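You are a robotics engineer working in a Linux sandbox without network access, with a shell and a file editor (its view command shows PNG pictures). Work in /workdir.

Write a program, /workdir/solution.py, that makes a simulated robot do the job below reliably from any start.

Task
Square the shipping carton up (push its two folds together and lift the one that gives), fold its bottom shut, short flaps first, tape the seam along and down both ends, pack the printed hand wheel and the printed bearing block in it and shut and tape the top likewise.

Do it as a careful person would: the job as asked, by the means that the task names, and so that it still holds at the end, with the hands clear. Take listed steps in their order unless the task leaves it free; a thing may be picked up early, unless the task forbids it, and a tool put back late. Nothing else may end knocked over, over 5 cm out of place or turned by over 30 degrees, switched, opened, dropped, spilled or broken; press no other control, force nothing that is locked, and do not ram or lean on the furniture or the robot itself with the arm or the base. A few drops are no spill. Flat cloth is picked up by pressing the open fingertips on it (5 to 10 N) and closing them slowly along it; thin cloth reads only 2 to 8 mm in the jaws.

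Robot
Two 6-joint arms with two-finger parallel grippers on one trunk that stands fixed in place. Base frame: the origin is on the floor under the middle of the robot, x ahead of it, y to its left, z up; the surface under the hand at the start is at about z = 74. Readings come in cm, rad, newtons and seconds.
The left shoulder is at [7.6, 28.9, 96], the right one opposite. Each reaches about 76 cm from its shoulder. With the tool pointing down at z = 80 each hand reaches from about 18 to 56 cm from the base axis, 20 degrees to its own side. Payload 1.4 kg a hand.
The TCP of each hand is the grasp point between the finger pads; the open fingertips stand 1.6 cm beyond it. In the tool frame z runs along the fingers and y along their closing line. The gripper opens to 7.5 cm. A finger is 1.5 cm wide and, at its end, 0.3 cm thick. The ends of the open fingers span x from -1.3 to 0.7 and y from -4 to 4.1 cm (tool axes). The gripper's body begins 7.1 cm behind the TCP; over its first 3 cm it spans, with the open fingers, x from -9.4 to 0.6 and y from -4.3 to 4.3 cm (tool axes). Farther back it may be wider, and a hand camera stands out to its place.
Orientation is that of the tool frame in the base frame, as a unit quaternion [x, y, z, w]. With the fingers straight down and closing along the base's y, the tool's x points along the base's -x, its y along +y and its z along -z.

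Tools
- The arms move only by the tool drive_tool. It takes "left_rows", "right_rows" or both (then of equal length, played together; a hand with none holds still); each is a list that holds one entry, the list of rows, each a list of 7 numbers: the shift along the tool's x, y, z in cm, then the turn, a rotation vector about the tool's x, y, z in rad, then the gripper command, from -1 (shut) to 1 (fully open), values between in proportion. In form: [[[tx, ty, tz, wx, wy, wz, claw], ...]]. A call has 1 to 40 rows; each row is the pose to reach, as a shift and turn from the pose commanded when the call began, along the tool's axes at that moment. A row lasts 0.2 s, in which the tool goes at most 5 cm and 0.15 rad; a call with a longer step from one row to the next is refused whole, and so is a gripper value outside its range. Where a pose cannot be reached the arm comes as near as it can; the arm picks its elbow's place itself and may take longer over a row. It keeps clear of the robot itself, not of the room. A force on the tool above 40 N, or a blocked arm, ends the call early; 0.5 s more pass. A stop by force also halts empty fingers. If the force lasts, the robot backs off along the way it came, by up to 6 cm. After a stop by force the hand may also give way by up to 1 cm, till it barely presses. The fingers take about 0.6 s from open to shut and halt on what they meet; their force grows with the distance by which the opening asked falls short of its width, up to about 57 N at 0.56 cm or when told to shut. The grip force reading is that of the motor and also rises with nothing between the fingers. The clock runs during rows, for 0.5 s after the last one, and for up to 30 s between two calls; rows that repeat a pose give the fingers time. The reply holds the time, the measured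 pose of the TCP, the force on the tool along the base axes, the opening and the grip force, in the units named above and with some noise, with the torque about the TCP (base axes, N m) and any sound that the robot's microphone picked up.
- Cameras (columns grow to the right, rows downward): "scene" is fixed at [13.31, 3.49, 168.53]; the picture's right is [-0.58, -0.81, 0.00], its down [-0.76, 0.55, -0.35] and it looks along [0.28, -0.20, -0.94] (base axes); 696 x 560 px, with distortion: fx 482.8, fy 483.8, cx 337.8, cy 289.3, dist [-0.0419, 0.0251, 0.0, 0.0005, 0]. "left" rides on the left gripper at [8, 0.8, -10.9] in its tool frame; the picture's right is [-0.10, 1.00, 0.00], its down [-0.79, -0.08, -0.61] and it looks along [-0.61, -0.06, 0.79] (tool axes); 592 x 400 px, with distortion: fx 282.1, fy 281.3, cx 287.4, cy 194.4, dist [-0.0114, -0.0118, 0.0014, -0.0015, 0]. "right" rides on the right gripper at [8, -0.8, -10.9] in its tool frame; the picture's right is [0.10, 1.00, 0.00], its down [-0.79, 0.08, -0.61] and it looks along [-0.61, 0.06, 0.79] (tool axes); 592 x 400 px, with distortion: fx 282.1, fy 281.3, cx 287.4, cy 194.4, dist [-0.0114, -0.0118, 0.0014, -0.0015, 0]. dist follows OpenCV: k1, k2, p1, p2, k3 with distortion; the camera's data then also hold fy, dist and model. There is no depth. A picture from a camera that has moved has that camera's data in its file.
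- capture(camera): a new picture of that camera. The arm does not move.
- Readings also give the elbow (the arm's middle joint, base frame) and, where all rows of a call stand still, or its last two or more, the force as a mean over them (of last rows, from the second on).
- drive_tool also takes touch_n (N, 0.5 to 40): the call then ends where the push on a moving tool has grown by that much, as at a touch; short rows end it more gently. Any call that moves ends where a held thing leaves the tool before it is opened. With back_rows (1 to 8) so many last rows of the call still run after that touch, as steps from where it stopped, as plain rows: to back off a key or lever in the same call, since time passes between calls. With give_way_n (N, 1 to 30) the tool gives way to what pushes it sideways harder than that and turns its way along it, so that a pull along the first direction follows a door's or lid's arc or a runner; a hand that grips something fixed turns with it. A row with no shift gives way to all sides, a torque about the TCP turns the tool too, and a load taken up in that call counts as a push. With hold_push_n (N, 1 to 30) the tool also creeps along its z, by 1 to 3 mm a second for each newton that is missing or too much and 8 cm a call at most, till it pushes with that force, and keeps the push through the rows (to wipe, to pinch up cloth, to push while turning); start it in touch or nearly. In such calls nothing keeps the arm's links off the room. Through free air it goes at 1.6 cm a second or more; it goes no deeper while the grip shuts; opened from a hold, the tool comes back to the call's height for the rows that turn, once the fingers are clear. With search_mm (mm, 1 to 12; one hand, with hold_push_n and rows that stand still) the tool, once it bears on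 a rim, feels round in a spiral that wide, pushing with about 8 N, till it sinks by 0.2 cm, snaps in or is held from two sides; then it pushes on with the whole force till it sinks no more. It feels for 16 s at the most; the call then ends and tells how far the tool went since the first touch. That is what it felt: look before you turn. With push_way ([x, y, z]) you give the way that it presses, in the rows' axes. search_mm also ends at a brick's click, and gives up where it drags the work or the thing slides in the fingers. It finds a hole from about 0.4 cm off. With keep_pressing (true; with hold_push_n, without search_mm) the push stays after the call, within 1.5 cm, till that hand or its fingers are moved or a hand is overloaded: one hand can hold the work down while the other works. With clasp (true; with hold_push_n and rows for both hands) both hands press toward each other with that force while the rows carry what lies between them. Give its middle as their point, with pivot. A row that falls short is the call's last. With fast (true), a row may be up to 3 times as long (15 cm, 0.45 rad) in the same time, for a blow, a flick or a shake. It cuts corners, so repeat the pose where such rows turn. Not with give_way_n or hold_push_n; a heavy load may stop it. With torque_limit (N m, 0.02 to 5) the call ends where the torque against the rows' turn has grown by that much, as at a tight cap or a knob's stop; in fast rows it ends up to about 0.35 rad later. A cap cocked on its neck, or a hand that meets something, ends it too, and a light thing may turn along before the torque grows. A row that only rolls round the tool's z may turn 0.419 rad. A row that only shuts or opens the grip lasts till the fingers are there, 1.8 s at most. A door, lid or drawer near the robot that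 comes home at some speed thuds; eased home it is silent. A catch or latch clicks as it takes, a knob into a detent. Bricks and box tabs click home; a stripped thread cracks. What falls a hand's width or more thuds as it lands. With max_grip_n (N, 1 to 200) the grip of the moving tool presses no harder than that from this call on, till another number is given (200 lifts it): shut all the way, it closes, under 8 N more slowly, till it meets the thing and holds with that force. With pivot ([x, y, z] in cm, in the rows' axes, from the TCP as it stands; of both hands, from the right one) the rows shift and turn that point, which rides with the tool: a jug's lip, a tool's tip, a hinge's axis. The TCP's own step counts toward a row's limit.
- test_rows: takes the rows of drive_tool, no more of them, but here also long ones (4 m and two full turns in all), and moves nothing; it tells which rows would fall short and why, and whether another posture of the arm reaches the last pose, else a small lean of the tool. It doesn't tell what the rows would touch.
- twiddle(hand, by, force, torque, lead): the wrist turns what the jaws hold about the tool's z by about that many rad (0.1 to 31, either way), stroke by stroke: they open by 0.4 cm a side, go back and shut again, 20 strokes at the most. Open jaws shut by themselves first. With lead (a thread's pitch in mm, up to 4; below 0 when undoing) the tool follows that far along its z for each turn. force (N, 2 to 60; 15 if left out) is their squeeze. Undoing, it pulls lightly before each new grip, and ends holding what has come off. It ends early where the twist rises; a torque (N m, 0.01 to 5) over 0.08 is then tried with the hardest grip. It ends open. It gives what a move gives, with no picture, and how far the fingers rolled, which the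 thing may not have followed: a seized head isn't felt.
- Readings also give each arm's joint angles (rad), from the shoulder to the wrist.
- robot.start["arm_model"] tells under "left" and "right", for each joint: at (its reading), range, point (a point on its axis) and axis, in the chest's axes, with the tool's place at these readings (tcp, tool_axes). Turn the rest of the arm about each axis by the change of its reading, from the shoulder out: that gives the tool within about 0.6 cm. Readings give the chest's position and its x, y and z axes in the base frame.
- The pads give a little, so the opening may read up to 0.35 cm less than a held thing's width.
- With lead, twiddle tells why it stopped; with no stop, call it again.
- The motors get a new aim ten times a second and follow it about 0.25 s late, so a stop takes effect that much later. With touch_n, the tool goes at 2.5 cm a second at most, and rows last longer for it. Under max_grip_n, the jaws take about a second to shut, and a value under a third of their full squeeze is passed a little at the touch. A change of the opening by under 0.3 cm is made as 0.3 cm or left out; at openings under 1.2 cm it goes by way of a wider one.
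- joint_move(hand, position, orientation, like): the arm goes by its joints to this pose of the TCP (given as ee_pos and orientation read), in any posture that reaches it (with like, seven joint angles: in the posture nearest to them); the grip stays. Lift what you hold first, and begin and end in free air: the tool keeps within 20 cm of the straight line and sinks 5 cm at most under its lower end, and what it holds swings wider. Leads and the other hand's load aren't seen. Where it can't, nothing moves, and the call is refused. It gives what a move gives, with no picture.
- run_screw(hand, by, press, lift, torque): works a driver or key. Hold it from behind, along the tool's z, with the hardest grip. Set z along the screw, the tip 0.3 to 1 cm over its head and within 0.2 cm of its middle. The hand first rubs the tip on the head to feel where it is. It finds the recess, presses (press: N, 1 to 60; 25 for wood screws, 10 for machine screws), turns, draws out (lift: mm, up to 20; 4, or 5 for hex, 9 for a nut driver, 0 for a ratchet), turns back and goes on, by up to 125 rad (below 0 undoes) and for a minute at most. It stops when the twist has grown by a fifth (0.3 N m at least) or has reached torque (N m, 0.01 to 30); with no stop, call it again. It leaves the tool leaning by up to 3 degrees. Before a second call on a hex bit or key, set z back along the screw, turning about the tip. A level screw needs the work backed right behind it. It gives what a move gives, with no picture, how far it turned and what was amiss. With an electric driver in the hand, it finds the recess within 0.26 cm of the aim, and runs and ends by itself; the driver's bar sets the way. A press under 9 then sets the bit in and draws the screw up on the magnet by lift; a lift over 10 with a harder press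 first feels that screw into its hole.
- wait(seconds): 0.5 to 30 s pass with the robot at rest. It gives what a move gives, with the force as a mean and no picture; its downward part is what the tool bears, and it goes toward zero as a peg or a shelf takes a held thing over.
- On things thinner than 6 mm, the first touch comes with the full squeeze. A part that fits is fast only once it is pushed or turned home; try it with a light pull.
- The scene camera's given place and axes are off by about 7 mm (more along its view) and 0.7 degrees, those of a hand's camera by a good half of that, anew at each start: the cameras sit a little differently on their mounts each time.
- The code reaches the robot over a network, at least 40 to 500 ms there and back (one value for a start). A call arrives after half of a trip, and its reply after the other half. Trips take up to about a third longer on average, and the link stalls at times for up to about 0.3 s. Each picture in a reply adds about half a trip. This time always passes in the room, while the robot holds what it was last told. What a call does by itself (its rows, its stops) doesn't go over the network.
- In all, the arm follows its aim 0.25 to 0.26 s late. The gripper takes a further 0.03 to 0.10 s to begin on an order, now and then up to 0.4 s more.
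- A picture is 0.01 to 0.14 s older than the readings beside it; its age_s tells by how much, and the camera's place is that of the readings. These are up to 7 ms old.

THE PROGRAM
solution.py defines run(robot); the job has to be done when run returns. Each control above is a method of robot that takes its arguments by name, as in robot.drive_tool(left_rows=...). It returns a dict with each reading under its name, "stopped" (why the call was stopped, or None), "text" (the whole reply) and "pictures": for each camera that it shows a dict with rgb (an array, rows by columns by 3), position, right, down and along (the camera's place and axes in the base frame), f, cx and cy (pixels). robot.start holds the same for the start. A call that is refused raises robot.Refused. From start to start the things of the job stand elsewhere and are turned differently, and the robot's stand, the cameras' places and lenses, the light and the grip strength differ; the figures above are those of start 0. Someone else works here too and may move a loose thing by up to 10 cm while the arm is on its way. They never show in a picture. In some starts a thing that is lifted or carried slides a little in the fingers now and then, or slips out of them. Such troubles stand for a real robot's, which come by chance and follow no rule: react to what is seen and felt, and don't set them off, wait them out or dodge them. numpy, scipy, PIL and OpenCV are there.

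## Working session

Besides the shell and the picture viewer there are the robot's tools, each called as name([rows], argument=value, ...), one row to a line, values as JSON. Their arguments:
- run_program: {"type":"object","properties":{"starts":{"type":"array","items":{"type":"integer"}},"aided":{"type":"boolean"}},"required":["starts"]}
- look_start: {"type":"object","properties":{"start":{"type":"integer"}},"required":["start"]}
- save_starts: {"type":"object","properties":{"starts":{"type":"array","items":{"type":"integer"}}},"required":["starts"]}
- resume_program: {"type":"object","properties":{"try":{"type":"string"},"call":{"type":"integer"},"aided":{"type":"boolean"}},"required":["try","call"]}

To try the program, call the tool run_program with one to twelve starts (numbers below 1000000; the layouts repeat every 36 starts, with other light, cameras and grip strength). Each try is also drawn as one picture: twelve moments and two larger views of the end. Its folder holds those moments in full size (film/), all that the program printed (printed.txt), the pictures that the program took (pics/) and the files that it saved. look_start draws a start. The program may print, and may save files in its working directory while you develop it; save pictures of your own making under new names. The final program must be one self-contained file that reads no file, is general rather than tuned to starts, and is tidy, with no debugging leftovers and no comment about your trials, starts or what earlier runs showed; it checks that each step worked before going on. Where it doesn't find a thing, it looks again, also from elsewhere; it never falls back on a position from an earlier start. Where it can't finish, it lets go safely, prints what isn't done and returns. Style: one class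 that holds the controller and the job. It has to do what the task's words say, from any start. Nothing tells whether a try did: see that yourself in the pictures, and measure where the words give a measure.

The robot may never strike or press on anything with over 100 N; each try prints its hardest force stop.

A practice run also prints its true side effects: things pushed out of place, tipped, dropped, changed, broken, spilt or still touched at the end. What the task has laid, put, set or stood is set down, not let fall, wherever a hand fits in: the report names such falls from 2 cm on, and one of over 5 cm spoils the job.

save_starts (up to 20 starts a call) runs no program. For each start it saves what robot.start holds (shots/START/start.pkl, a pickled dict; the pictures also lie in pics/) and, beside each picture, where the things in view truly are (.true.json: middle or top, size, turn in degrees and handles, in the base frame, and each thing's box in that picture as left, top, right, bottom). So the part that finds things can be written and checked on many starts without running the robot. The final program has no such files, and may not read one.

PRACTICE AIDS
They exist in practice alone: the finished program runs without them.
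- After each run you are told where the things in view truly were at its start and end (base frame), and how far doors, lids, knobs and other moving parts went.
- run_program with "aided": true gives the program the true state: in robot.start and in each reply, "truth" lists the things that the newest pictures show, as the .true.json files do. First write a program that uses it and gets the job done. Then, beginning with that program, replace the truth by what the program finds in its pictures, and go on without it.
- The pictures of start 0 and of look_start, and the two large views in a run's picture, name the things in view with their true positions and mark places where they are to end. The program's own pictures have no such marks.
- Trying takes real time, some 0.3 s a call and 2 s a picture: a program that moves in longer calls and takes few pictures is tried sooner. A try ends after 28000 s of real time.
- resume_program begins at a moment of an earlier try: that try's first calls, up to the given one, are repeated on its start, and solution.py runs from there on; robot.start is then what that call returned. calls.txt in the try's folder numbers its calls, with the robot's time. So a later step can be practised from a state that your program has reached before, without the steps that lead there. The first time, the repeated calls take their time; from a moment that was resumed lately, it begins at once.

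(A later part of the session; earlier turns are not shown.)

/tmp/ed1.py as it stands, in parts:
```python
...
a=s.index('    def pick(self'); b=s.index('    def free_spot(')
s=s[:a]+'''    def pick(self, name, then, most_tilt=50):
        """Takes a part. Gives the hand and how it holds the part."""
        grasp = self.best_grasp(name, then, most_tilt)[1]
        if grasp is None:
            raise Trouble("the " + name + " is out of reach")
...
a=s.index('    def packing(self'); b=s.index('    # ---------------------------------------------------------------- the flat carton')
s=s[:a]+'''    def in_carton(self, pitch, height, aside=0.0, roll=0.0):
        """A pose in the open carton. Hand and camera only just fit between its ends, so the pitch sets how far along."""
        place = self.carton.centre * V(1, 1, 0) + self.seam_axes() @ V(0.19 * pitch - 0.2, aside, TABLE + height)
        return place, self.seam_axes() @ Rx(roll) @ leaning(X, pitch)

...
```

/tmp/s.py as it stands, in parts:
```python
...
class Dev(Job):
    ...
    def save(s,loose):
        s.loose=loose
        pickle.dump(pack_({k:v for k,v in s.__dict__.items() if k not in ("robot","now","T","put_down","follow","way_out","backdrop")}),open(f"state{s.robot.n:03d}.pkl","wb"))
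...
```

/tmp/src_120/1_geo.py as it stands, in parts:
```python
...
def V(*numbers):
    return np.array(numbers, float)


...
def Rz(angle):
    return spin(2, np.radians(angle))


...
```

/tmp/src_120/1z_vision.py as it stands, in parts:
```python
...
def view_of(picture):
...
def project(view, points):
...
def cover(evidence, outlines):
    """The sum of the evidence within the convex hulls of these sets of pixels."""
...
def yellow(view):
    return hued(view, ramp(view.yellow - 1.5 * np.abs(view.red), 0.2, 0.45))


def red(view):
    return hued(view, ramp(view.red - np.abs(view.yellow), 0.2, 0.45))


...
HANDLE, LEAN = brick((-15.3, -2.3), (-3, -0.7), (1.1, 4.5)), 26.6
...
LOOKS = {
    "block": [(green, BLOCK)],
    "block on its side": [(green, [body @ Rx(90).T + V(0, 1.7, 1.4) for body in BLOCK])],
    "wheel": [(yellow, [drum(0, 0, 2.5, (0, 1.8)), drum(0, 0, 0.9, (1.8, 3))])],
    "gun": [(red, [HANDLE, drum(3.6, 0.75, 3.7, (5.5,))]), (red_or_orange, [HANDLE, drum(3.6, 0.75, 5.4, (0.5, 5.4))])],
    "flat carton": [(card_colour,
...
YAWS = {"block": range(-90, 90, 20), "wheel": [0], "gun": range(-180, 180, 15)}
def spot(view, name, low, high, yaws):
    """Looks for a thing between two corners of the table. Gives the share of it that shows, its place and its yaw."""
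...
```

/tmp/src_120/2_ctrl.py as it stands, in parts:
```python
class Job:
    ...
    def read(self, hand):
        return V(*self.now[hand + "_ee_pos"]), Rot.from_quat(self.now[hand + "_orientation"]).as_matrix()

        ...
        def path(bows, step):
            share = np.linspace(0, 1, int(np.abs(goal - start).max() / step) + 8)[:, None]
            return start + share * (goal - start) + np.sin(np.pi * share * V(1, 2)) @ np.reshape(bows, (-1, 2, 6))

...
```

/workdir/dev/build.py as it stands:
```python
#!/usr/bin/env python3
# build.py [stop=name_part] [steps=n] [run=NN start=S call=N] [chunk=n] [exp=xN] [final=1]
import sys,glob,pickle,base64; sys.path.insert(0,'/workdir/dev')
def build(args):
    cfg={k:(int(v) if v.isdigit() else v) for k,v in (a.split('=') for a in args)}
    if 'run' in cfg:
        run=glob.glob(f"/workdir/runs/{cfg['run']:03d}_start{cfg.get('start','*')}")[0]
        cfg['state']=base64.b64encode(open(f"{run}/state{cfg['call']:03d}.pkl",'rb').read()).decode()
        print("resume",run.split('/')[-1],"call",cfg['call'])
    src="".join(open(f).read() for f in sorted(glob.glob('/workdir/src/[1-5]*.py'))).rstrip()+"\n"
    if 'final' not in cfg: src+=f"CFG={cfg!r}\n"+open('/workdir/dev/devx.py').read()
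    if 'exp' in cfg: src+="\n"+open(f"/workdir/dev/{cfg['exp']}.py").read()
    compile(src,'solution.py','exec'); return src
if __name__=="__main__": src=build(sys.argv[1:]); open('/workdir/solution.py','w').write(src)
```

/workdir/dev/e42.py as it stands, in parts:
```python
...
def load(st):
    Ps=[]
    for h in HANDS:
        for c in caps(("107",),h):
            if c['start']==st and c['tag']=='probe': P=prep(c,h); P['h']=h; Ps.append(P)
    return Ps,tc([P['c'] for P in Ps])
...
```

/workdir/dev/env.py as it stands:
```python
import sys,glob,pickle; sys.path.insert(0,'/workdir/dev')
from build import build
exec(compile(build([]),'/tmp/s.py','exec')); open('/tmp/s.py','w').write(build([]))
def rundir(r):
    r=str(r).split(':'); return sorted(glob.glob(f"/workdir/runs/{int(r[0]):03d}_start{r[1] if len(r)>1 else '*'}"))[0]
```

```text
truly, at the start (base frame, cm): shipping carton middle [45.5, -8.2, 74.2], turned -82.0 degrees; printed hand wheel middle [35.9, 13.7, 75.5], turned -26.0 degrees; shipping carton inside top [41.3, -8.8, 81.8], turned -82.0 degrees; printed bearing block middle [56.4, 16.3, 75.7], turned -122.0 degrees; shipping carton back bottom flap middle [39.0, -24.2, 75.1], turned to 0.0 degrees (shut 90.0, open 0.0); shipping carton front bottom flap middle [36.9, -9.4, 74.2], turned to 0.0 degrees (shut 90.0, open 0.0); shipping carton left bottom flap middle [36.9, -6.4, 74.8], turned to 0.0 degrees (shut 90.0, open 0.0); shipping carton back wall middle [47.6, -23.0, 75.1], turned to 178.0 degrees (shut 90.0, open 0.0); shipping carton left wall middle [45.0, -5.2, 74.8], turned to 2.0 degrees (shut 90.0, open 0.0); shipping carton back top flap middle [56.1, -21.8, 75.1], turned to 0.0 degrees (shut 90.0, open 0.0); shipping carton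 front top flap middle [54.0, -7.0, 74.2], turned to 0.0 degrees (shut 90.0, open 0.0); shipping carton left top flap middle [53.2, -4.0, 74.8], turned to 0.0 degrees (shut 90.0, open 0.0); red tape gun middle [49.8, -47.9, 76.9], turned -9.0 degrees; carton leaflet middle [71.9, -11.0, 87.3], turned -84.0 degrees
truly, at the end (base frame, cm): shipping carton middle [42.2, -16.7, 79.0], turned 158.0 degrees; printed hand wheel middle [48.8, -8.1, 76.2], turned -52.0 degrees; red tape gun middle [50.3, -48.6, 76.9], turned -8.0 degrees; stepper driver middle [41.5, -59.0, 75.1], turned 82.0 degrees; stepper driver middle [48.9, -59.0, 75.1], turned -5.0 degrees; stepper driver middle [45.2, -64.5, 75.1], turned -98.0 degrees; stepper driver middle [37.7, -64.5, 75.1], turned -90.0 degrees; stepper driver middle [52.7, -64.5, 75.1], turned 100.0 degrees; control unit middle [48.2, -81.0, 78.6], turned -90.0 degrees; fan mount middle [34.2, -81.0, 74.7], turned -90.0 degrees; shipping carton front top flap middle [43.6, -13.2, 83.8], turned to 90.4 degrees (shut 90.0, open 0.0); shipping carton left top flap middle [51.1, -12.1, 83.0], turned to 95.9 degrees (shut 90.0, open 0.0); shipping carton left wall middle [54.7, -13.4, 79.0], turned to 87.7 degrees (shut 90.0, open 0.0); shipping carton right top flap middle [38.4, -6.8, 83.0], turned to 96.3 degrees (shut 90.0, open 0.0); control board leaflet middle [73.6, -81.0, 87.3], turned -90.0 degrees; shipping carton back top flap middle [45.9, -5.8, 83.8], turned to 90.5 degrees (shut 90.0, open 0.0)
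truly, parts that move: shipping carton back bottom flap turns from 90 (shut) to 0 (open) degrees: 0 at the start, -6.7 to 90.4 on the way, 90 at the end; shipping carton front bottom flap turns from 90 (shut) to 0 (open) degrees: 0 at the start, -0.8 to 90.5 on the way, 90 at the end; shipping carton left bottom flap turns from 90 (shut) to 0 (open) degrees: 0 at the start, 0 to 158.8 on the way, 89.7 at the end; shipping carton back wall turns from 90 (shut) to 0 (open) degrees: 178 at the start, 45 to 178 on the way, 92.3 at the end; shipping carton left wall turns from 90 (shut) to 0 (open) degrees: 2 at the start, 2 to 135 on the way, 87.7 at the end; shipping carton back top flap turns from 90 (shut) to 0 (open) degrees: 0 at the start, -1 to 90.5 on the way, 90.5 at the end; shipping carton front top flap turns from 90 (shut) to 0 (open) degrees: 0 at the start, -1.2 to 90.5 on the way, 90.4 at the end; shipping carton left top flap turns from 90 (shut) to 0 (open) degrees: 0 at the start, -7.3 to 157.6 on the way, 95.9 at the end
Done: the carton is packed and taped.

start 304: the program ran to its end; ended at 1329 s after 466 calls; force stops 0; side effects: none; picture: runs/120_start304/film.png
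truly, at the start (base frame, cm): shipping carton middle [35.1, -19.6, 74.2], turned -70.0 degrees; printed hand wheel middle [58.1, 4.3, 75.5], turned -122.0 degrees; shipping carton inside top [31.1, -21.0, 81.8], turned -70.0 degrees; printed bearing block middle [32.5, 1.6, 75.7], turned -133.0 degrees; shipping carton back bottom flap middle [32.0, -36.6, 75.1], turned to 0.0 degrees (shut 90.0, open 0.0); shipping carton back wall middle [40.1, -33.7, 75.1], turned to 178.0 degrees (shut 90.0, open 0.0); shipping carton front bottom flap middle [26.9, -22.5, 74.2], turned to 0.0 degrees (shut 90.0, open 0.0); shipping carton left bottom flap middle [26.3, -19.5, 74.8], turned to 0.0 degrees (shut 90.0, open 0.0); shipping carton left wall middle [34.1, -16.8, 74.8], turned to 2.0 degrees (shut 90.0, open 0.0); shipping carton back top flap middle [48.2, -30.8, 75.1], turned to 0.0 degrees (shut 90.0, open 0.0); shipping carton front top flap middle [43.2, -16.7, 74.2], turned to 0.0 degrees (shut 90.0, open 0.0); shipping carton left top flap middle [41.8, -14.0, 74.8], turned to 0.0 degrees (shut 90.0, open 0.0); red tape gun middle [44.3, -53.9, 76.9], turned 10.0 degrees
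truly, at the end (base frame, cm): shipping carton middle [46.8, 3.8, 79.0], turned -17.0 degrees; printed hand wheel middle [44.6, -6.4, 75.9], turned 150.0 degrees; red tape gun middle [44.5, -54.2, 76.9], turned 11.0 degrees; stepper driver middle [41.5, -74.0, 75.1], turned 82.0 degrees; stepper driver middle [48.9, -74.0, 75.1], turned -5.0 degrees; stepper driver middle [45.2, -79.5, 75.1], turned -98.0 degrees; stepper driver middle [52.7, -79.5, 75.1], turned 100.0 degrees; carton leaflet middle [74.6, -38.9, 87.3], turned -97.0 degrees; fan mount middle [34.2, -96.0, 74.7], turned -90.0 degrees; control unit middle [48.2, -96.0, 78.6], turned -90.0 degrees
truly, parts that move: shipping carton back bottom flap turns from 90 (shut) to 0 (open) degrees: 0 at the start, -6.8 to 90.5 on the way, 90.1 at the end; shipping carton back wall turns from 90 (shut) to 0 (open) degrees: 178 at the start, 45 to 178 on the way, 92.1 at the end; shipping carton front bottom flap turns from 90 (shut) to 0 (open) degrees: 0 at the start, -1.2 to 90.5 on the way, 90.1 at the end; shipping carton left bottom flap turns from 90 (shut) to 0 (open) degrees: 0 at the start, -0.5 to 158.8 on the way, 89.8 at the end; shipping carton left wall turns from 90 (shut) to 0 (open) degrees: 2 at the start, 2 to 135 on the way, 87.9 at the end; shipping carton back top flap turns from 90 (shut) to 0 (open) degrees: 0 at the start, -0.8 to 90.4 on the way, 90.3 at the end; shipping carton front top flap turns from 90 (shut) to 0 (open) degrees: 0 at the start, -0.6 to 90.5 on the way, 90.5 at the end; shipping carton left top flap turns from 90 (shut) to 0 (open) degrees: 0 at the start, -8.2 to 155.8 on the way, 94.7 at the end
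Done: the carton is packed and taped.

start 305: the program ran to its end; ended at 1125 s after 457 calls; force stops 0; side effects: none; picture: runs/120_start305/film.png
truly, at the start (base frame, cm): shipping carton middle [44.7, -24.8, 74.2], turned -83.0 degrees; printed hand wheel middle [38.3, 1.7, 75.5], turned 49.0 degrees; shipping carton inside top [40.6, -25.4, 81.8], turned -83.0 degrees; printed bearing block middle [54.2, 0.3, 75.7], turned 75.0 degrees; shipping carton left bottom flap middle [36.2, -22.9, 74.8], turned to 0.0 degrees (shut 90.0, open 0.0); shipping carton front bottom flap middle [36.2, -25.9, 74.2], turned to 0.0 degrees (shut 90.0, open 0.0); shipping carton back bottom flap middle [38.1, -40.8, 75.1], turned to 0.0 degrees (shut 90.0, open 0.0); shipping carton left wall middle [44.4, -21.9, 74.8], turned to 2.0 degrees (shut 90.0, open 0.0); shipping carton back wall middle [46.6, -39.7, 75.1], turned to 178.0 degrees (shut 90.0, open 0.0); shipping carton left top flap middle [52.5, -20.8, 74.8], turned to 0.0 degrees (shut 90.0, open 0.0); shipping carton front top flap middle [53.3, -23.8, 74.2], turned to 0.0 degrees (shut 90.0, open 0.0); shipping carton back top flap middle [55.2, -38.6, 75.1], turned to 0.0 degrees (shut 90.0, open 0.0); red tape gun middle [49.0, -60.4, 76.9], turned 13.0 degrees
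truly, at the end (base frame, cm): shipping carton middle [43.6, -15.7, 79.0], turned 164.0 degrees; printed hand wheel middle [46.6, -5.6, 75.9], turned -30.0 degrees; printed bearing block middle [48.9, -12.4, 76.4], turned -16.0 degrees; shipping carton front top flap middle [44.4, -12.8, 86.1], turned to 53.3 degrees (shut 90.0, open 0.0); shipping carton right top flap middle [38.9, -6.3, 83.5], turned to 88.6 degrees (shut 90.0, open 0.0); shipping carton right wall middle [35.2, -5.3, 79.0], turned to 88.0 degrees (shut 90.0, open 0.0); shipping carton back top flap middle [46.5, -3.8, 86.1], turned to 53.3 degrees (shut 90.0, open 0.0); shipping carton left top flap middle [52.0, -10.3, 83.1], turned to 94.7 degrees (shut 90.0, open 0.0); shipping carton back wall middle [47.3, -0.8, 79.0], turned to 92.0 degrees (shut 90.0, open 0.0); shipping carton left bottom flap middle [52.0, -10.3, 74.5], turned to 89.7 degrees (shut 90.0, open 0.0); red tape gun middle [41.8, -58.4, 76.9], turned 39.0 degrees
truly, parts that move: shipping carton left bottom flap turns from 90 (shut) to 0 (open) degrees: 0 at the start, 0 to 159.1 on the way, 89.7 at the end; shipping carton front bottom flap turns from 90 (shut) to 0 (open) degrees: 0 at the start, -0.5 to 90.5 on the way, 90 at the end; shipping carton back bottom flap turns from 90 (shut) to 0 (open) degrees: 0 at the start, -6.2 to 90.4 on the way, 90 at the end; shipping carton left wall turns from 90 (shut) to 0 (open) degrees: 2 at the start, 2 to 135 on the way, 88 at the end; shipping carton back wall turns from 90 (shut) to 0 (open) degrees: 178 at the start, 45 to 178 on the way, 92 at the end; shipping carton left top flap turns from 90 (shut) to 0 (open) degrees: 0 at the start, -7.9 to 155.9 on the way, 94.7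 at the end; shipping carton front top flap turns from 90 (shut) to 0 (open) degrees: 0 at the start, -0.5 to 90.5 on the way, 53.3 at the end; shipping carton back top flap turns from 90 (shut) to 0 (open) degrees: 0 at the start, -0.5 to 90.4 on the way, 53.3 at the end
Not done: could not tape the top nor do what comes after it. Last trouble: the gun is not to be seen

start 306: the program ran to its end; ended at 1212 s after 460 calls; force stops 0; side effects: none; picture: runs/120_start306/film.png
truly, at the start (base frame, cm): shipping carton middle [44.7, -12.5, 74.2], turned -89.0 degrees; printed hand wheel middle [35.5, 9.3, 75.5], turned 100.0 degrees; shipping carton inside top [40.5, -12.6, 81.8], turned -89.0 degrees; printed bearing block middle [47.3, 11.1, 75.7], turned 165.0 degrees; shipping carton back bottom flap middle [36.5, -27.7, 75.1], turned to 0.0 degrees (shut 90.0, open 0.0); shipping carton front bottom flap middle [36.1, -12.7, 74.2], turned to 0.0 degrees (shut 90.0, open 0.0); shipping carton back wall middle [45.1, -27.5, 75.1], turned to 178.0 degrees (shut 90.0, open 0.0); shipping carton left bottom flap middle [36.4, -9.7, 74.8], turned to 0.0 degrees (shut 90.0, open 0.0); shipping carton left wall middle [44.6, -9.5, 74.8], turned to 2.0 degrees (shut 90.0, open 0.0); shipping carton back top flap middle [53.7, -27.2, 75.1], turned to 0.0 degrees (shut 90.0, open 0.0); shipping carton front top flap middle [53.3, -12.3, 74.2], turned to 0.0 degrees (shut 90.0, open 0.0); shipping carton left top flap middle [52.9, -9.3, 74.8], turned to 0.0 degrees (shut 90.0, open 0.0); red tape gun middle [50.8, -51.5, 76.9], turned 3.0 degrees
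truly, at the end (base frame, cm): shipping carton middle [46.5, 5.7, 79.0], turned -14.0 degrees; printed hand wheel middle [40.4, -3.4, 76.2], turned -139.0 degrees; red tape gun middle [50.7, -51.7, 76.9], turned 3.0 degrees; stepper driver middle [41.5, -64.0, 75.1], turned 82.0 degrees; stepper driver middle [48.9, -64.0, 75.1], turned -5.0 degrees; stepper driver middle [45.2, -69.5, 75.1], turned -98.0 degrees; stepper driver middle [37.7, -69.5, 75.1], turned -90.0 degrees; stepper driver middle [52.7, -69.5, 75.1], turned 100.0 degrees; control unit middle [48.2, -86.0, 78.6], turned -90.0 degrees; control board leaflet middle [73.6, -86.0, 87.3], turned -90.0 degrees; shipping carton back wall middle [42.9, -9.3, 79.0], turned to 90.1 degrees (shut 90.0, open 0.0)
truly, parts that move: shipping carton back bottom flap turns from 90 (shut) to 0 (open) degrees: 0 at the start, -5.2 to 90.6 on the way, 90.1 at the end; shipping carton front bottom flap turns from 90 (shut) to 0 (open) degrees: 0 at the start, -0.4 to 90.6 on the way, 90 at the end; shipping carton back wall turns from 90 (shut) to 0 (open) degrees: 178 at the start, 45 to 178 on the way, 90.1 at the end; shipping carton left bottom flap turns from 90 (shut) to 0 (open) degrees: 0 at the start, 0 to 159 on the way, 90 at the end; shipping carton left wall turns from 90 (shut) to 0 (open) degrees: 2 at the start, 2 to 135 on the way, 89.9 at the end; shipping carton back top flap turns from 90 (shut) to 0 (open) degrees: 0 at the start, -0.8 to 90.8 on the way, 90.8 at the end; shipping carton front top flap turns from 90 (shut) to 0 (open) degrees: 0 at the start, -0.6 to 90.7 on the way, 90.7 at the end; shipping carton left top flap turns from 90 (shut) to 0 (open) degrees: 0 at the start, -6.6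 to 158.3 on the way, 97.2 at the end
Done: the carton is packed and taped.

start 307: the program ran to its end; ended at 1237 s after 468 calls; force stops 0; side effects: none; picture: runs/120_start307/film.png
truly, at the start (base frame, cm): shipping carton middle [51.1, -16.5, 74.2], turned -91.0 degrees; printed hand wheel middle [45.6, 7.1, 75.5], turned 140.0 degrees; shipping carton inside top [46.9, -16.4, 81.8], turned -91.0 degrees; printed bearing block middle [32.5, -1.9, 75.7], turned 8.0 degrees; shipping carton front bottom flap middle [42.5, -16.3, 74.2], turned to 0.0 degrees (shut 90.0, open 0.0); shipping carton left bottom flap middle [42.9, -13.3, 74.8], turned to 0.0 degrees (shut 90.0, open 0.0); shipping carton back bottom flap middle [42.2, -31.3, 75.1], turned to 0.0 degrees (shut 90.0, open 0.0); shipping carton left wall middle [51.2, -13.4, 74.8], turned to 2.0 degrees (shut 90.0, open 0.0); shipping carton back wall middle [50.8, -31.4, 75.1], turned to 178.0 degrees (shut 90.0, open 0.0); shipping carton left top flap middle [59.4, -13.6, 74.8], turned to 0.0 degrees (shut 90.0, open 0.0); shipping carton front top flap middle [59.7, -16.6, 74.2], turned to 0.0 degrees (shut 90.0, open 0.0); shipping carton back top flap middle [59.5, -31.6, 75.1], turned to 0.0 degrees (shut 90.0, open 0.0); red tape gun middle [43.8, -50.8, 76.9], turned 5.0 degrees; carton leaflet middle [74.1, -18.4, 87.3], turned -85.0 degrees
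truly, at the end (base frame, cm): shipping carton middle [47.1, 2.5, 79.0], turned -20.0 degrees; printed hand wheel middle [41.2, -7.0, 76.2], turned -99.0 degrees; red tape gun middle [43.7, -50.6, 76.9], turned 4.0 degrees; stepper driver middle [41.5, -69.0, 75.1], turned 82.0 degrees; stepper driver middle [48.9, -69.0, 75.1], turned -5.0 degrees; stepper driver middle [37.7, -74.5, 75.1], turned -90.0 degrees; stepper driver middle [45.2, -74.5, 75.1], turned -98.0 degrees; stepper driver middle [52.7, -74.5, 75.1], turned 100.0 degrees; control unit middle [48.2, -91.0, 78.6], turned -90.0 degrees; shipping carton back wall middle [42.2, -12.1, 79.0], turned to 91.3 degrees (shut 90.0, open 0.0); shipping carton back top flap middle [43.5, -8.5, 83.8], turned to 90.6 degrees (shut 90.0, open 0.0)
truly, parts that move: shipping carton front bottom flap turns from 90 (shut) to 0 (open) degrees: 0 at the start, -0.6 to 90.6 on the way, 90 at the end; shipping carton left bottom flap turns from 90 (shut) to 0 (open) degrees: 0 at the start, 0 to 158.3 on the way, 89.7 at the end; shipping carton back bottom flap turns from 90 (shut) to 0 (open) degrees: 0 at the start, -5.3 to 90.7 on the way, 90 at the end; shipping carton left wall turns from 90 (shut) to 0 (open) degrees: 2 at the start, 2 to 135 on the way, 88.7 at the end; shipping carton back wall turns from 90 (shut) to 0 (open) degrees: 178 at the start, 45 to 178 on the way, 91.3 at the end; shipping carton left top flap turns from 90 (shut) to 0 (open) degrees: 0 at the start, -8 to 157.8 on the way, 98.9 at the end; shipping carton front top flap turns from 90 (shut) to 0 (open) degrees: 0 at the start, -0.2 to 90.7 on the way, 90.7 at the end; shipping carton back top flap turns from 90 (shut) to 0 (open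) degrees: 0 at the start, -1 to 90.7 on the way, 90.6 at the end
Done: the carton is packed and taped.

start 308: the program ran to its end; ended at 1233 s after 472 calls; force stops 0; side effects: none; picture: runs/120_start308/film.png
truly, at the start (base frame, cm): shipping carton middle [42.9, -26.7, 74.2], turned -1.0 degrees; printed hand wheel middle [48.8, -9.9, 75.5], turned 41.0 degrees; shipping carton inside top [42.8, -30.9, 81.8], turned -1.0 degrees; printed bearing block middle [35.8, 3.7, 75.7], turned 122.0 degrees; shipping carton left bottom flap middle [39.7, -34.9, 74.8], turned to 0.0 degrees (shut 90.0, open 0.0); shipping carton front bottom flap middle [42.7, -35.3, 74.2], turned to 0.0 degrees (shut 90.0, open 0.0); shipping carton left wall middle [39.8, -26.6, 74.8], turned to 2.0 degrees (shut 90.0, open 0.0); shipping carton left top flap middle [40.0, -18.4, 74.8], turned to 0.0 degrees (shut 90.0, open 0.0); red tape gun middle [47.7, -49.5, 76.9], turned 14.0 degrees; shipping carton front top flap middle [43.0, -18.1, 74.2], turned to 0.0 degrees (shut 90.0, open 0.0); shipping carton back bottom flap middle [57.7, -35.6, 75.1], turned to 0.0 degrees (shut 90.0, open 0.0); shipping carton back wall middle [57.8, -26.9, 75.1], turned to 178.0 degrees (shut 90.0, open 0.0); shipping carton back top flap middle [58.0, -18.3, 75.1], turned to 0.0 degrees (shut 90.0, open 0.0); shipping carton right top flap middle [61.0, -18.7, 74.4], turned to -0.0 degrees (shut 90.0, open 0.0); stepper driver middle [41.5, -74.0, 75.1], turned 82.0 degrees
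truly, at the end (base frame, cm): shipping carton middle [46.5, 3.8, 79.0], turned -15.0 degrees; printed hand wheel middle [44.2, -5.6, 75.9], turned -155.0 degrees; shipping carton inside top [44.5, -3.6, 74.8], turned -15.0 degrees; printed bearing block middle [41.8, 0.0, 76.4], turned -16.0 degrees; red tape gun middle [47.9, -49.5, 76.9], turned 13.0 degrees; stepper driver middle [41.5, -74.0, 75.1], turned 82.0 degrees; stepper driver middle [48.9, -74.0, 75.1], turned -5.0 degrees; shipping carton back wall middle [42.8, -11.1, 79.0], turned to 91.2 degrees (shut 90.0, open 0.0); control unit middle [48.2, -96.0, 78.6], turned -90.0 degrees; carton leaflet middle [81.0, -29.0, 87.3], turned -92.0 degrees
truly, parts that move: shipping carton left bottom flap turns from 90 (shut) to 0 (open) degrees: 0 at the start, 0 to 157.8 on the way, 89.8 at the end; shipping carton front bottom flap turns from 90 (shut) to 0 (open) degrees: 0 at the start, 0 to 90.6 on the way, 90.1 at the end; shipping carton left wall turns from 90 (shut) to 0 (open) degrees: 2 at the start, 2 to 135 on the way, 88.8 at the end; shipping carton left top flap turns from 90 (shut) to 0 (open) degrees: 0 at the start, -6.8 to 155 on the way, 94.6 at the end; shipping carton front top flap turns from 90 (shut) to 0 (open) degrees: 0 at the start, 0 to 90.6 on the way, 90.5 at the end; shipping carton back bottom flap turns from 90 (shut) to 0 (open) degrees: 0 at the start, -7 to 90.6 on the way, 90 at the end; shipping carton back wall turns from 90 (shut) to 0 (open) degrees: 178 at the start, 45 to 178 on the way, 91.2 at the end; shipping carton back top flap turns from 90 (shut) to 0 (open) degrees: 0 at the start, -0.2 to 90.5 on the way, 90.4 at the end
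Done: the carton is packed and taped.

start 309: the program ran to its end; ended at 1390 s after 461 calls; force stops 0; side effects: none; picture: runs/120_start309/film.png
truly, at the start (base frame, cm): shipping carton middle [50.4, -4.7, 74.2], turned -108.0 degrees; printed hand wheel middle [32.1, 0.6, 75.5], turned -149.0 degrees; shipping carton inside top [46.4, -3.4, 81.8], turned -108.0 degrees; printed bearing block middle [55.4, 13.3, 75.7], turned -18.0 degrees; shipping carton back bottom flap middle [37.6, -16.3, 75.1], turned to 0.0 degrees (shut 90.0, open 0.0); shipping carton back wall middle [45.8, -19.0, 75.1], turned to 178.0 degrees (shut 90.0, open 0.0); shipping carton back top flap middle [54.0, -21.6, 75.1], turned to 0.0 degrees (shut 90.0, open 0.0); shipping carton front bottom flap middle [42.2, -2.1, 74.2], turned to 0.0 degrees (shut 90.0, open 0.0); shipping carton left bottom flap middle [43.5, 0.7, 74.8], turned to 0.0 degrees (shut 90.0, open 0.0); shipping carton left wall middle [51.4, -1.8, 74.8], turned to 2.0 degrees (shut 90.0, open 0.0); red tape gun middle [47.3, -41.4, 76.9], turned 26.0 degrees; shipping carton front top flap middle [58.7, -7.4, 74.2], turned to 0.0 degrees (shut 90.0, open 0.0); shipping carton left top flap middle [59.2, -4.4, 74.8], turned to 0.0 degrees (shut 90.0, open 0.0); carton leaflet middle [79.8, -10.1, 87.3], turned -91.0 degrees
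truly, at the end (base frame, cm): shipping carton middle [46.3, 5.1, 79.0], turned -15.0 degrees; printed hand wheel middle [41.2, -4.5, 76.2], turned -62.0 degrees; red tape gun middle [47.2, -41.5, 76.9], turned 27.0 degrees; stepper driver middle [41.5, -59.0, 75.1], turned 82.0 degrees; stepper driver middle [48.9, -59.0, 75.1], turned -5.0 degrees; stepper driver middle [45.2, -64.5, 75.1], turned -98.0 degrees; stepper driver middle [52.7, -64.5, 75.1], turned 100.0 degrees; control unit middle [48.2, -81.0, 78.6], turned -90.0 degrees; shipping carton back wall middle [42.6, -9.9, 79.0], turned to 91.3 degrees (shut 90.0, open 0.0); fan mount middle [34.2, -81.0, 74.7], turned -90.0 degrees; shipping carton back top flap middle [43.6, -6.2, 83.8], turned to 90.4 degrees (shut 90.0, open 0.0); shipping carton back bottom flap middle [43.6, -6.2, 74.2], turned to 90.0 degrees (shut 90.0, open 0.0); shipping carton right top flap middle [51.0, -4.3, 83.2], turned to 93.6 degrees (shut 90.0, open 0.0); shipping carton right wall middle [54.7, -5.2, 79.0], turned to 88.7 degrees (shut 90.0, open 0.0); shipping carton right bottom flap middle [51.0, -4.3, 74.7], turned to 91.5 degrees (shut 90.0, open 0.0)
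truly, parts that move: shipping carton back bottom flap turns from 90 (shut) to 0 (open) degrees: 0 at the start, -7.1 to 90.7 on the way, 90 at the end; shipping carton back wall turns from 90 (shut) to 0 (open) degrees: 178 at the start, 45 to 178 on the way, 91.3 at the end; shipping carton back top flap turns from 90 (shut) to 0 (open) degrees: 0 at the start, -0.9 to 90.5 on the way, 90.4 at the end; shipping carton front bottom flap turns from 90 (shut) to 0 (open) degrees: 0 at the start, -0.5 to 90.6 on the way, 90 at the end; shipping carton left bottom flap turns from 90 (shut) to 0 (open) degrees: 0 at the start, 0 to 158.4 on the way, 89.7 at the end; shipping carton left wall turns from 90 (shut) to 0 (open) degrees: 2 at the start, 2 to 135 on the way, 88.7 at the end; shipping carton front top flap turns from 90 (shut) to 0 (open) degrees: 0 at the start, -0.1 to 90.6 on the way, 90.6 at the end; shipping carton left top flap turns from 90 (shut) to 0 (open) degrees: 0 at the start, -7.8 to 156.1 on the way, 96.4 at the end
Done: the carton is packed and taped.

start 310: the program ran to its end; ended at 1210 s after 490 calls; force stops 0; side effects: none; picture: runs/120_start310/film.png
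truly, at the start (base frame, cm): shipping carton middle [53.2, -10.5, 74.2], turned -90.0 degrees; printed hand wheel middle [39.6, 14.7, 75.5], turned -90.0 degrees; shipping carton inside top [49.0, -10.5, 81.8], turned -90.0 degrees; printed bearing block middle [64.1, 8.9, 75.7], turned -167.0 degrees; shipping carton front bottom flap middle [44.6, -10.5, 74.2], turned to 0.0 degrees (shut 90.0, open 0.0); shipping carton left bottom flap middle [45.0, -7.5, 74.8], turned to 0.0 degrees (shut 90.0, open 0.0); shipping carton back bottom flap middle [44.6, -25.5, 75.1], turned to 0.0 degrees (shut 90.0, open 0.0); shipping carton left wall middle [53.2, -7.5, 74.8], turned to 2.0 degrees (shut 90.0, open 0.0); shipping carton back wall middle [53.2, -25.5, 75.1], turned to 178.0 degrees (shut 90.0, open 0.0); shipping carton left top flap middle [61.4, -7.5, 74.8], turned to 0.0 degrees (shut 90.0, open 0.0); shipping carton front top flap middle [61.8, -10.5, 74.2], turned to 0.0 degrees (shut 90.0, open 0.0); shipping carton back top flap middle [61.8, -25.5, 75.1], turned to 0.0 degrees (shut 90.0, open 0.0)
truly, at the end (base frame, cm): shipping carton middle [49.5, 8.2, 79.0], turned -16.0 degrees; shipping carton inside top [47.4, 0.8, 74.8], turned -16.0 degrees; printed bearing block middle [45.2, 5.4, 76.4], turned -15.0 degrees; red tape gun middle [57.5, -49.1, 76.9], turned 9.0 degrees; stepper driver middle [51.5, -64.0, 75.1], turned 82.0 degrees; stepper driver middle [58.9, -64.0, 75.1], turned -5.0 degrees; stepper driver middle [47.7, -69.5, 75.1], turned -90.0 degrees; stepper driver middle [55.2, -69.5, 75.1], turned -98.0 degrees; stepper driver middle [62.7, -69.5, 75.1], turned 100.0 degrees; control unit middle [58.2, -86.0, 78.6],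 turned -90.0 degrees
truly, parts that move: shipping carton front bottom flap turns from 90 (shut) to 0 (open) degrees: 0 at the start, -0.3 to 90.5 on the way, 90 at the end; shipping carton left bottom flap turns from 90 (shut) to 0 (open) degrees: 0 at the start, -0.1 to 159.1 on the way, 89.9 at the end; shipping carton back bottom flap turns from 90 (shut) to 0 (open) degrees: 0 at the start, -6.5 to 90.5 on the way, 90 at the end; shipping carton left wall turns from 90 (shut) to 0 (open) degrees: 2 at the start, 2 to 135 on the way, 88.5 at the end; shipping carton back wall turns from 90 (shut) to 0 (open) degrees: 178 at the start, 45 to 178 on the way, 91.5 at the end; shipping carton left top flap turns from 90 (shut) to 0 (open) degrees: 0 at the start, -6.1 to 156 on the way, 95.2 at the end; shipping carton front top flap turns from 90 (shut) to 0 (open) degrees: 0 at the start, -0.6 to 90.6 on the way, 90.6 at the end; shipping carton back top flap turns from 90 (shut) to 0 (open) degrees: 0 at the start, -0.5 to 90.4 on the way, 90.4 at the end
Done: the carton is packed and taped.

start 311: the program ran to its end; ended at 1243 s after 450 calls; force stops 0; side effects: none; picture: runs/120_start311/film.png
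truly, at the start (base frame, cm): shipping carton middle [37.5, -5.7, 74.2], turned -97.0 degrees; printed hand wheel middle [52.8, 17.6, 75.5], turned 126.0 degrees; shipping carton inside top [33.3, -5.1, 81.8], turned -97.0 degrees; printed bearing block middle [41.9, 17.5, 75.7], turned -157.0 degrees; shipping carton back bottom flap middle [27.1, -19.5, 75.1], turned to 0.0 degrees (shut 90.0, open 0.0); shipping carton back wall middle [35.7, -20.5, 75.1], turned to 178.0 degrees (shut 90.0, open 0.0); shipping carton front bottom flap middle [28.9, -4.6, 74.2], turned to 0.0 degrees (shut 90.0, open 0.0); shipping carton left bottom flap middle [29.7, -1.7, 74.8], turned to 0.0 degrees (shut 90.0, open 0.0); shipping carton left wall middle [37.9, -2.7, 74.8], turned to 2.0 degrees (shut 90.0, open 0.0); shipping carton right bottom flap middle [27.1, -22.5, 74.4], turned to -0.0 degrees (shut 90.0, open 0.0); shipping carton right wall middle [35.3, -23.5, 74.4], turned to 2.0 degrees (shut 90.0, open 0.0); shipping carton back top flap middle [44.2, -21.6, 75.1], turned to 0.0 degrees (shut 90.0, open 0.0); shipping carton front top flap middle [46.1, -6.7, 74.2], turned to 0.0 degrees (shut 90.0, open 0.0); shipping carton left top flap middle [46.1, -3.7, 74.8], turned to 0.0 degrees (shut 90.0, open 0.0); shipping carton right top flap middle [43.5, -24.5, 74.4], turned to -0.0 degrees (shut 90.0, open 0.0); red tape gun middle [47.8, -44.7, 76.9], turned -9.0 degrees
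truly, at the end (base frame, cm): shipping carton middle [41.7, -17.0, 79.0], turned 157.0 degrees; printed hand wheel middle [48.8, -8.6, 76.2], turned 40.0 degrees; stepper driver middle [37.7, -64.5, 75.1], turned -90.0 degrees; fan mount middle [34.2, -81.0, 74.7], turned -90.0 degrees; stepper driver middle [48.9, -59.0, 75.1], turned -5.0 degrees
truly, parts that move: shipping carton back bottom flap turns from 90 (shut) to 0 (open) degrees: 0 at the start, -6.6 to 90.4 on the way, 90 at the end; shipping carton back wall turns from 90 (shut) to 0 (open) degrees: 178 at the start, 45 to 178 on the way, 92.2 at the end; shipping carton front bottom flap turns from 90 (shut) to 0 (open) degrees: 0 at the start, -0.7 to 90.5 on the way, 90 at the end; shipping carton left bottom flap turns from 90 (shut) to 0 (open) degrees: 0 at the start, 0 to 159.5 on the way, 89.7 at the end; shipping carton left wall turns from 90 (shut) to 0 (open) degrees: 2 at the start, 2 to 135 on the way, 87.8 at the end; shipping carton right bottom flap turns from 90 (shut) to 0 (open) degrees: -0 at the start, -2.1 to 157.7 on the way, 90.3 at the end; shipping carton right wall turns from 90 (shut) to 0 (open) degrees: 2 at the start, 2 to 135 on the way, 87.8 at the end; shipping carton back top flap turns from 90 (shut) to 0 (open) degrees: 0 at the start, -0.7 to 90.4 on the way, 90.3 at the end
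Done: the carton is packed and taped.
```

```bash
cd /workdir && ls runs/120_start305 runs/120_start305/film | head -40; ls runs/120_start305/pics | tail -40 | tr '\n' ' '; tail -42 runs/120_start305/calls.txt | tr '\n' ';'; python3 -c "
from PIL import Image
print(Image.open('runs/120_start305/film.png').size)"
```

```text
runs/120_start305:
calls.txt
film
film.png
pics
printed.txt
solution.py

runs/120_start305/film:
00_0s.png
01_91s.png
02_342s.png
03_565s.png
04_725s.png
05_901s.png
06_942s.png
07_1063s.png
08_1079s.png
09_1095s.png
10_1119s.png
11_1125s.png
454_scene.json 454_scene.png 456_scene.json 456_scene.png 459_right.json 459_right.png 460_scene.json 460_scene.png 463_right.json 463_right.png 464_scene.json 464_scene.png 467_right.json 467_right.png 468_scene.json 468_scene.png 471_right.json 471_right.png 472_scene.json 472_scene.png 475_scene.json 475_scene.png 477_scene.json 477_scene.png 480_right.json 480_right.png 481_scene.json 481_scene.png 484_right.json 484_right.png 485_scene.json 485_scene.png 488_right.json 488_right.png 489_scene.json 489_scene.png 492_right.json 492_right.png 493_scene.json 493_scene.png 416 1078.6 s drive_tool;417 1078.7 s capture;418 1082.6 s drive_tool;419 1082.7 s capture;420 1085.9 s drive_tool;421 1087.0 s wait;422 1087.1 s capture;423 1087.6 s capture;424 1089.4 s drive_tool;425 1090.5 s wait;426 1090.6 s capture;427 1091.1 s capture;428 1093.3 s drive_tool;429 1094.4 s wait;430 1094.5 s capture;431 1095.0 s capture;432 1097.6 s drive_tool;433 1098.7 s wait;434 1098.8 s capture;435 1099.2 s capture;436 1101.2 s wait;437 1102.6 s drive_tool;438 1102.7 s capture;439 1106.6 s drive_tool;440 1106.7 s capture;441 1109.9 s drive_tool;442 1111.0 s wait;443 1111.1 s capture;444 1111.6 s capture;445 1113.4 s drive_tool;446 1114.5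 s wait;447 1114.6 s capture;448 1115.1 s capture;449 1117.3 s drive_tool;450 1118.4 s wait;451 1118.5 s capture;452 1118.9 s capture;453 1121.6 s drive_tool;454 1122.7 s wait;455 1122.8 s capture;456 1123.2 s capture;457 1125.3 s wait;(1280, 1000)
```

View /workdir/runs/120_start305/film.png

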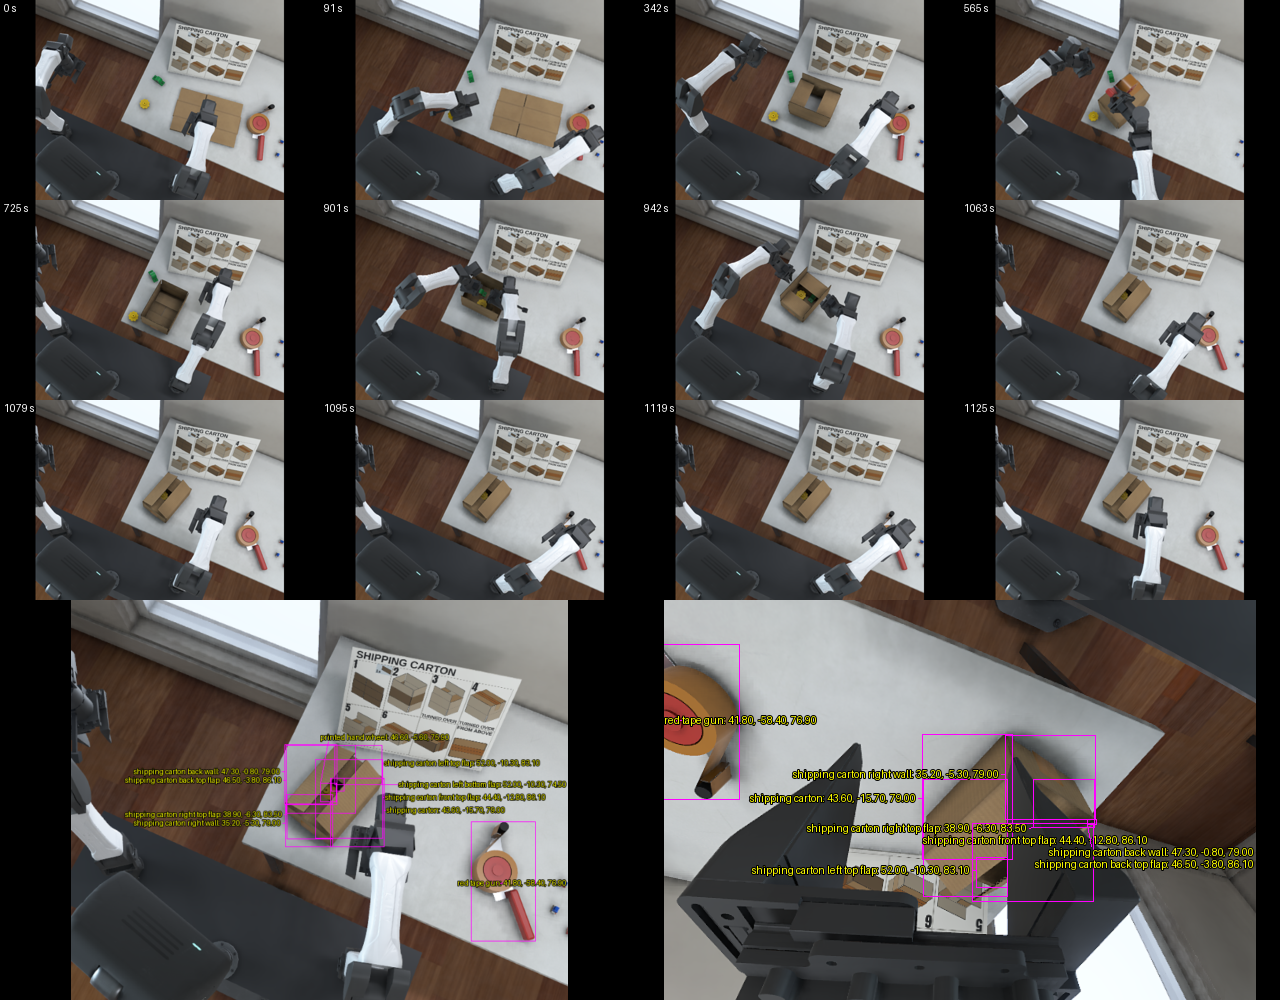

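```bash
cd /workdir && cat > dev/pic.py <<'EOF'
exec(open('/workdir/dev/env.py').read())
import json
from PIL import Image
def load_pic(path):
    d=json.load(open(path[:-4]+'.json')); d['rgb']=np.array(Image.open(path).convert('RGB')); return d
EOF
cat > /tmp/t.py <<'EOF'
exec(open('/workdir/dev/pic.py').read())
fs=sorted(glob.glob('/workdir/runs/120_start305/pics/*.png'))
print(json.load(open(fs[-1][:-4]+'.json')).keys(), len(fs))
for f in fs[-62:]:
    if 'scene' in f and int(f.split('/')[-1][:3])>440 and f!=fs[-1]: continue
    p=load_pic(f); v=view_of(p); s,pl,y=spot(v,'gun',(16,-80),(82,36),YAWS['gun']); print(f.split('/')[-1],round(s,2),pl,round(y))
EOF
python3 /tmp/t.py | head -40; sed -n 365,400p runs/120_start305/calls.txt | tr '\n' ';'
```

```text
dict_keys(['position', 'right', 'down', 'along', 'f', 'cx', 'cy', 'fy', 'dist', 'model', 'age_s']) 90
174_scene.png 0.65 [ 48.2 -58.9  74. ] 13
176_right.png 0.79 [ 48.7 -60.9  74. ] 16
183_scene.png -1.01 [21.8 15.1 74. ] 71
186_right.png 0.33 [ 26.2 -67.7  74. ] -159
192_scene.png -0.51 [ 42.9 -59.6  74. ] 20
286_scene.png -0.25 [ 39.5 -58.6  74. ] 22
288_scene.png 0.43 [ 39.5 -58.5  74. ] 20
294_scene.png 0.43 [ 39.6 -58.5  74. ] 20
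297_scene.png 0.44 [ 39.5 -58.5  74. ] 20
305_scene.png 0.43 [ 39.6 -58.5  74. ] 20
307_right.png 0.0 [34.9 11.8 74. ] -55
315_scene.png 0.43 [ 39.5 -58.5  74. ] 20
316_scene.png 0.43 [ 39.5 -58.5  74. ] 20
319_left.png -0.75 [46.1 17.6 74. ] -112
329_right.png 0.0 [30.7 11.5 74. ] -29
335_scene.png 0.43 [ 39.5 -58.4  74. ] 19
341_scene.png 0.43 [ 39.6 -58.5  74. ] 20
343_scene.png 0.43 [ 39.5 -58.4  74. ] 19
345_right.png -0.17 [22.2 21.2 74. ] -91
350_scene.png 0.43 [ 39.5 -58.4  74. ] 19
356_scene.png 0.43 [ 39.5 -58.4  74. ] 19
357_scene.png 0.43 [ 39.5 -58.4  74. ] 19
359_scene.png 0.43 [ 39.5 -58.4  74. ] 19
366_scene.png 0.44 [ 39.5 -58.5  74. ] 20
368_scene.png 0.44 [ 39.5 -58.5  74. ] 19
384_scene.png 0.44 [ 39.5 -58.5  74. ] 20
387_scene.png 0.44 [ 39.5 -58.5  74. ] 19
394_scene.png 0.44 [ 39.5 -58.5  74. ] 19
396_scene.png 0.44 [ 39.5 -58.5  74. ] 19
413_scene.png 0.44 [ 39.6 -58.5  74. ] 20
416_right.png 0.35 [ 25.2 -68.4  74. ] -159
421_scene.png -0.59 [ 41.9 -60.3  74. ] 21
431_scene.png -1.1 [25.9 17.1 74. ] 164
434_scene.png 0.43 [ 40.9 -56.9  74. ] 40
438_right.png 0.04 [ 31.6 -73.1  74. ] -132
439_scene.png 0.39 [ 40.9 -56.9  74. ] 40
442_right.png 0.34 [ 42.2 -57.8  74. ] 43
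446_right.png 0.43 [ 41.5 -57.5  74. ] 45
450_right.png 0.0 [ 46.2 -58.   74. ] 104
365 952.5 s drive_tool;366 953.7 s drive_tool;367 954.9 s drive_tool;368 962.3 s drive_tool;369 963.3 s drive_tool;370 964.5 s drive_tool;371 965.7 s drive_tool;372 974.5 s drive_tool;373 1002.1 s wait;374 1004.9 s drive_tool;375 1008.7 s drive_tool;376 1008.8 s capture;377 1014.9 s drive_tool;378 1021.3 s drive_tool;379 1021.4 s capture;380 1023.9 s drive_tool;381 1025.8 s drive_tool;382 1027.8 s drive_tool;383 1033.0 s drive_tool;384 1033.1 s capture;385 1036.0 s drive_tool;386 1037.3 s drive_tool;387 1039.1 s drive_tool;388 1040.2 s drive_tool;389 1044.1 s drive_tool;390 1045.7 s wait;391 1047.3 s drive_tool;392 1049.5 s drive_tool;393 1050.3 s joint_move;394 1050.4 s capture;395 1054.1 s drive_tool;396 1054.9 s joint_move;397 1055.0 s capture;398 1058.4 s drive_tool;399 1061.8 s drive_tool;400 1062.9 s wait;
```

```bash
cd /workdir && cat > /tmp/t.py <<'EOF'
exec(open('/workdir/dev/pic.py').read())
rows=[]
for n,pl,y,crop in (('434_scene',V(40.9,-56.9,74),40,(slice(280,520),slice(480,696))),('446_right',V(41.5,-57.5,74),45,(slice(0,400),slice(0,400)))):
    p=load_pic(f'/workdir/runs/120_start305/pics/{n}.png'); v=view_of(p); ims=[p['rgb'].copy()]
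    for col,bodies in LOOKS['gun']:
        e=col(v); im=np.uint8(np.dstack([127+127*e]*3))
        for b in bodies:
            px=project(v,pl+b@Rz(y).T); cv2.polylines(im,[cv2.convexHull(np.int32(px))],True,(0,255,0),1)
            print(n,col.__name__,round(cover(e,[px])/cover(v.open,[px]),2), end='; ')
        ims.append(im)
    h=project(v,pl+HANDLE.mean(0)@Rz(y).T).astype(int); hub=project(v,pl+V(3.6,.75,5.5)@Rz(y).T+V(2,0,0)).astype(int)
    print('handle',p['rgb'][h[1],h[0]],v.red[h[1],h[0]],v.yellow[h[1],h[0]],'hub',p['rgb'][hub[1],hub[0]],v.red[hub[1],hub[0]],v.yellow[hub[1],hub[0]])
    rows.append(np.hstack([cv2.resize(i[crop],(330,350)) for i in ims]))
Image.fromarray(np.vstack(rows)).save('/tmp/a.png')
EOF
python3 /tmp/t.py
```

```text
434_scene red 0.61; 434_scene red 0.93; 434_scene red_or_orange 0.53; 434_scene red_or_orange 0.09; handle [158  65  64] 0.8182802 0.025152206 hub [167  90  92] 0.62090635 -0.012399673
446_right red 0.26; 446_right red 0.9; 446_right red_or_orange 0.21; 446_right red_or_orange 0.76; handle [43 48 51] -0.03426385 -0.04110813 hub [161  63  61] 0.95342493 0.05283022
```

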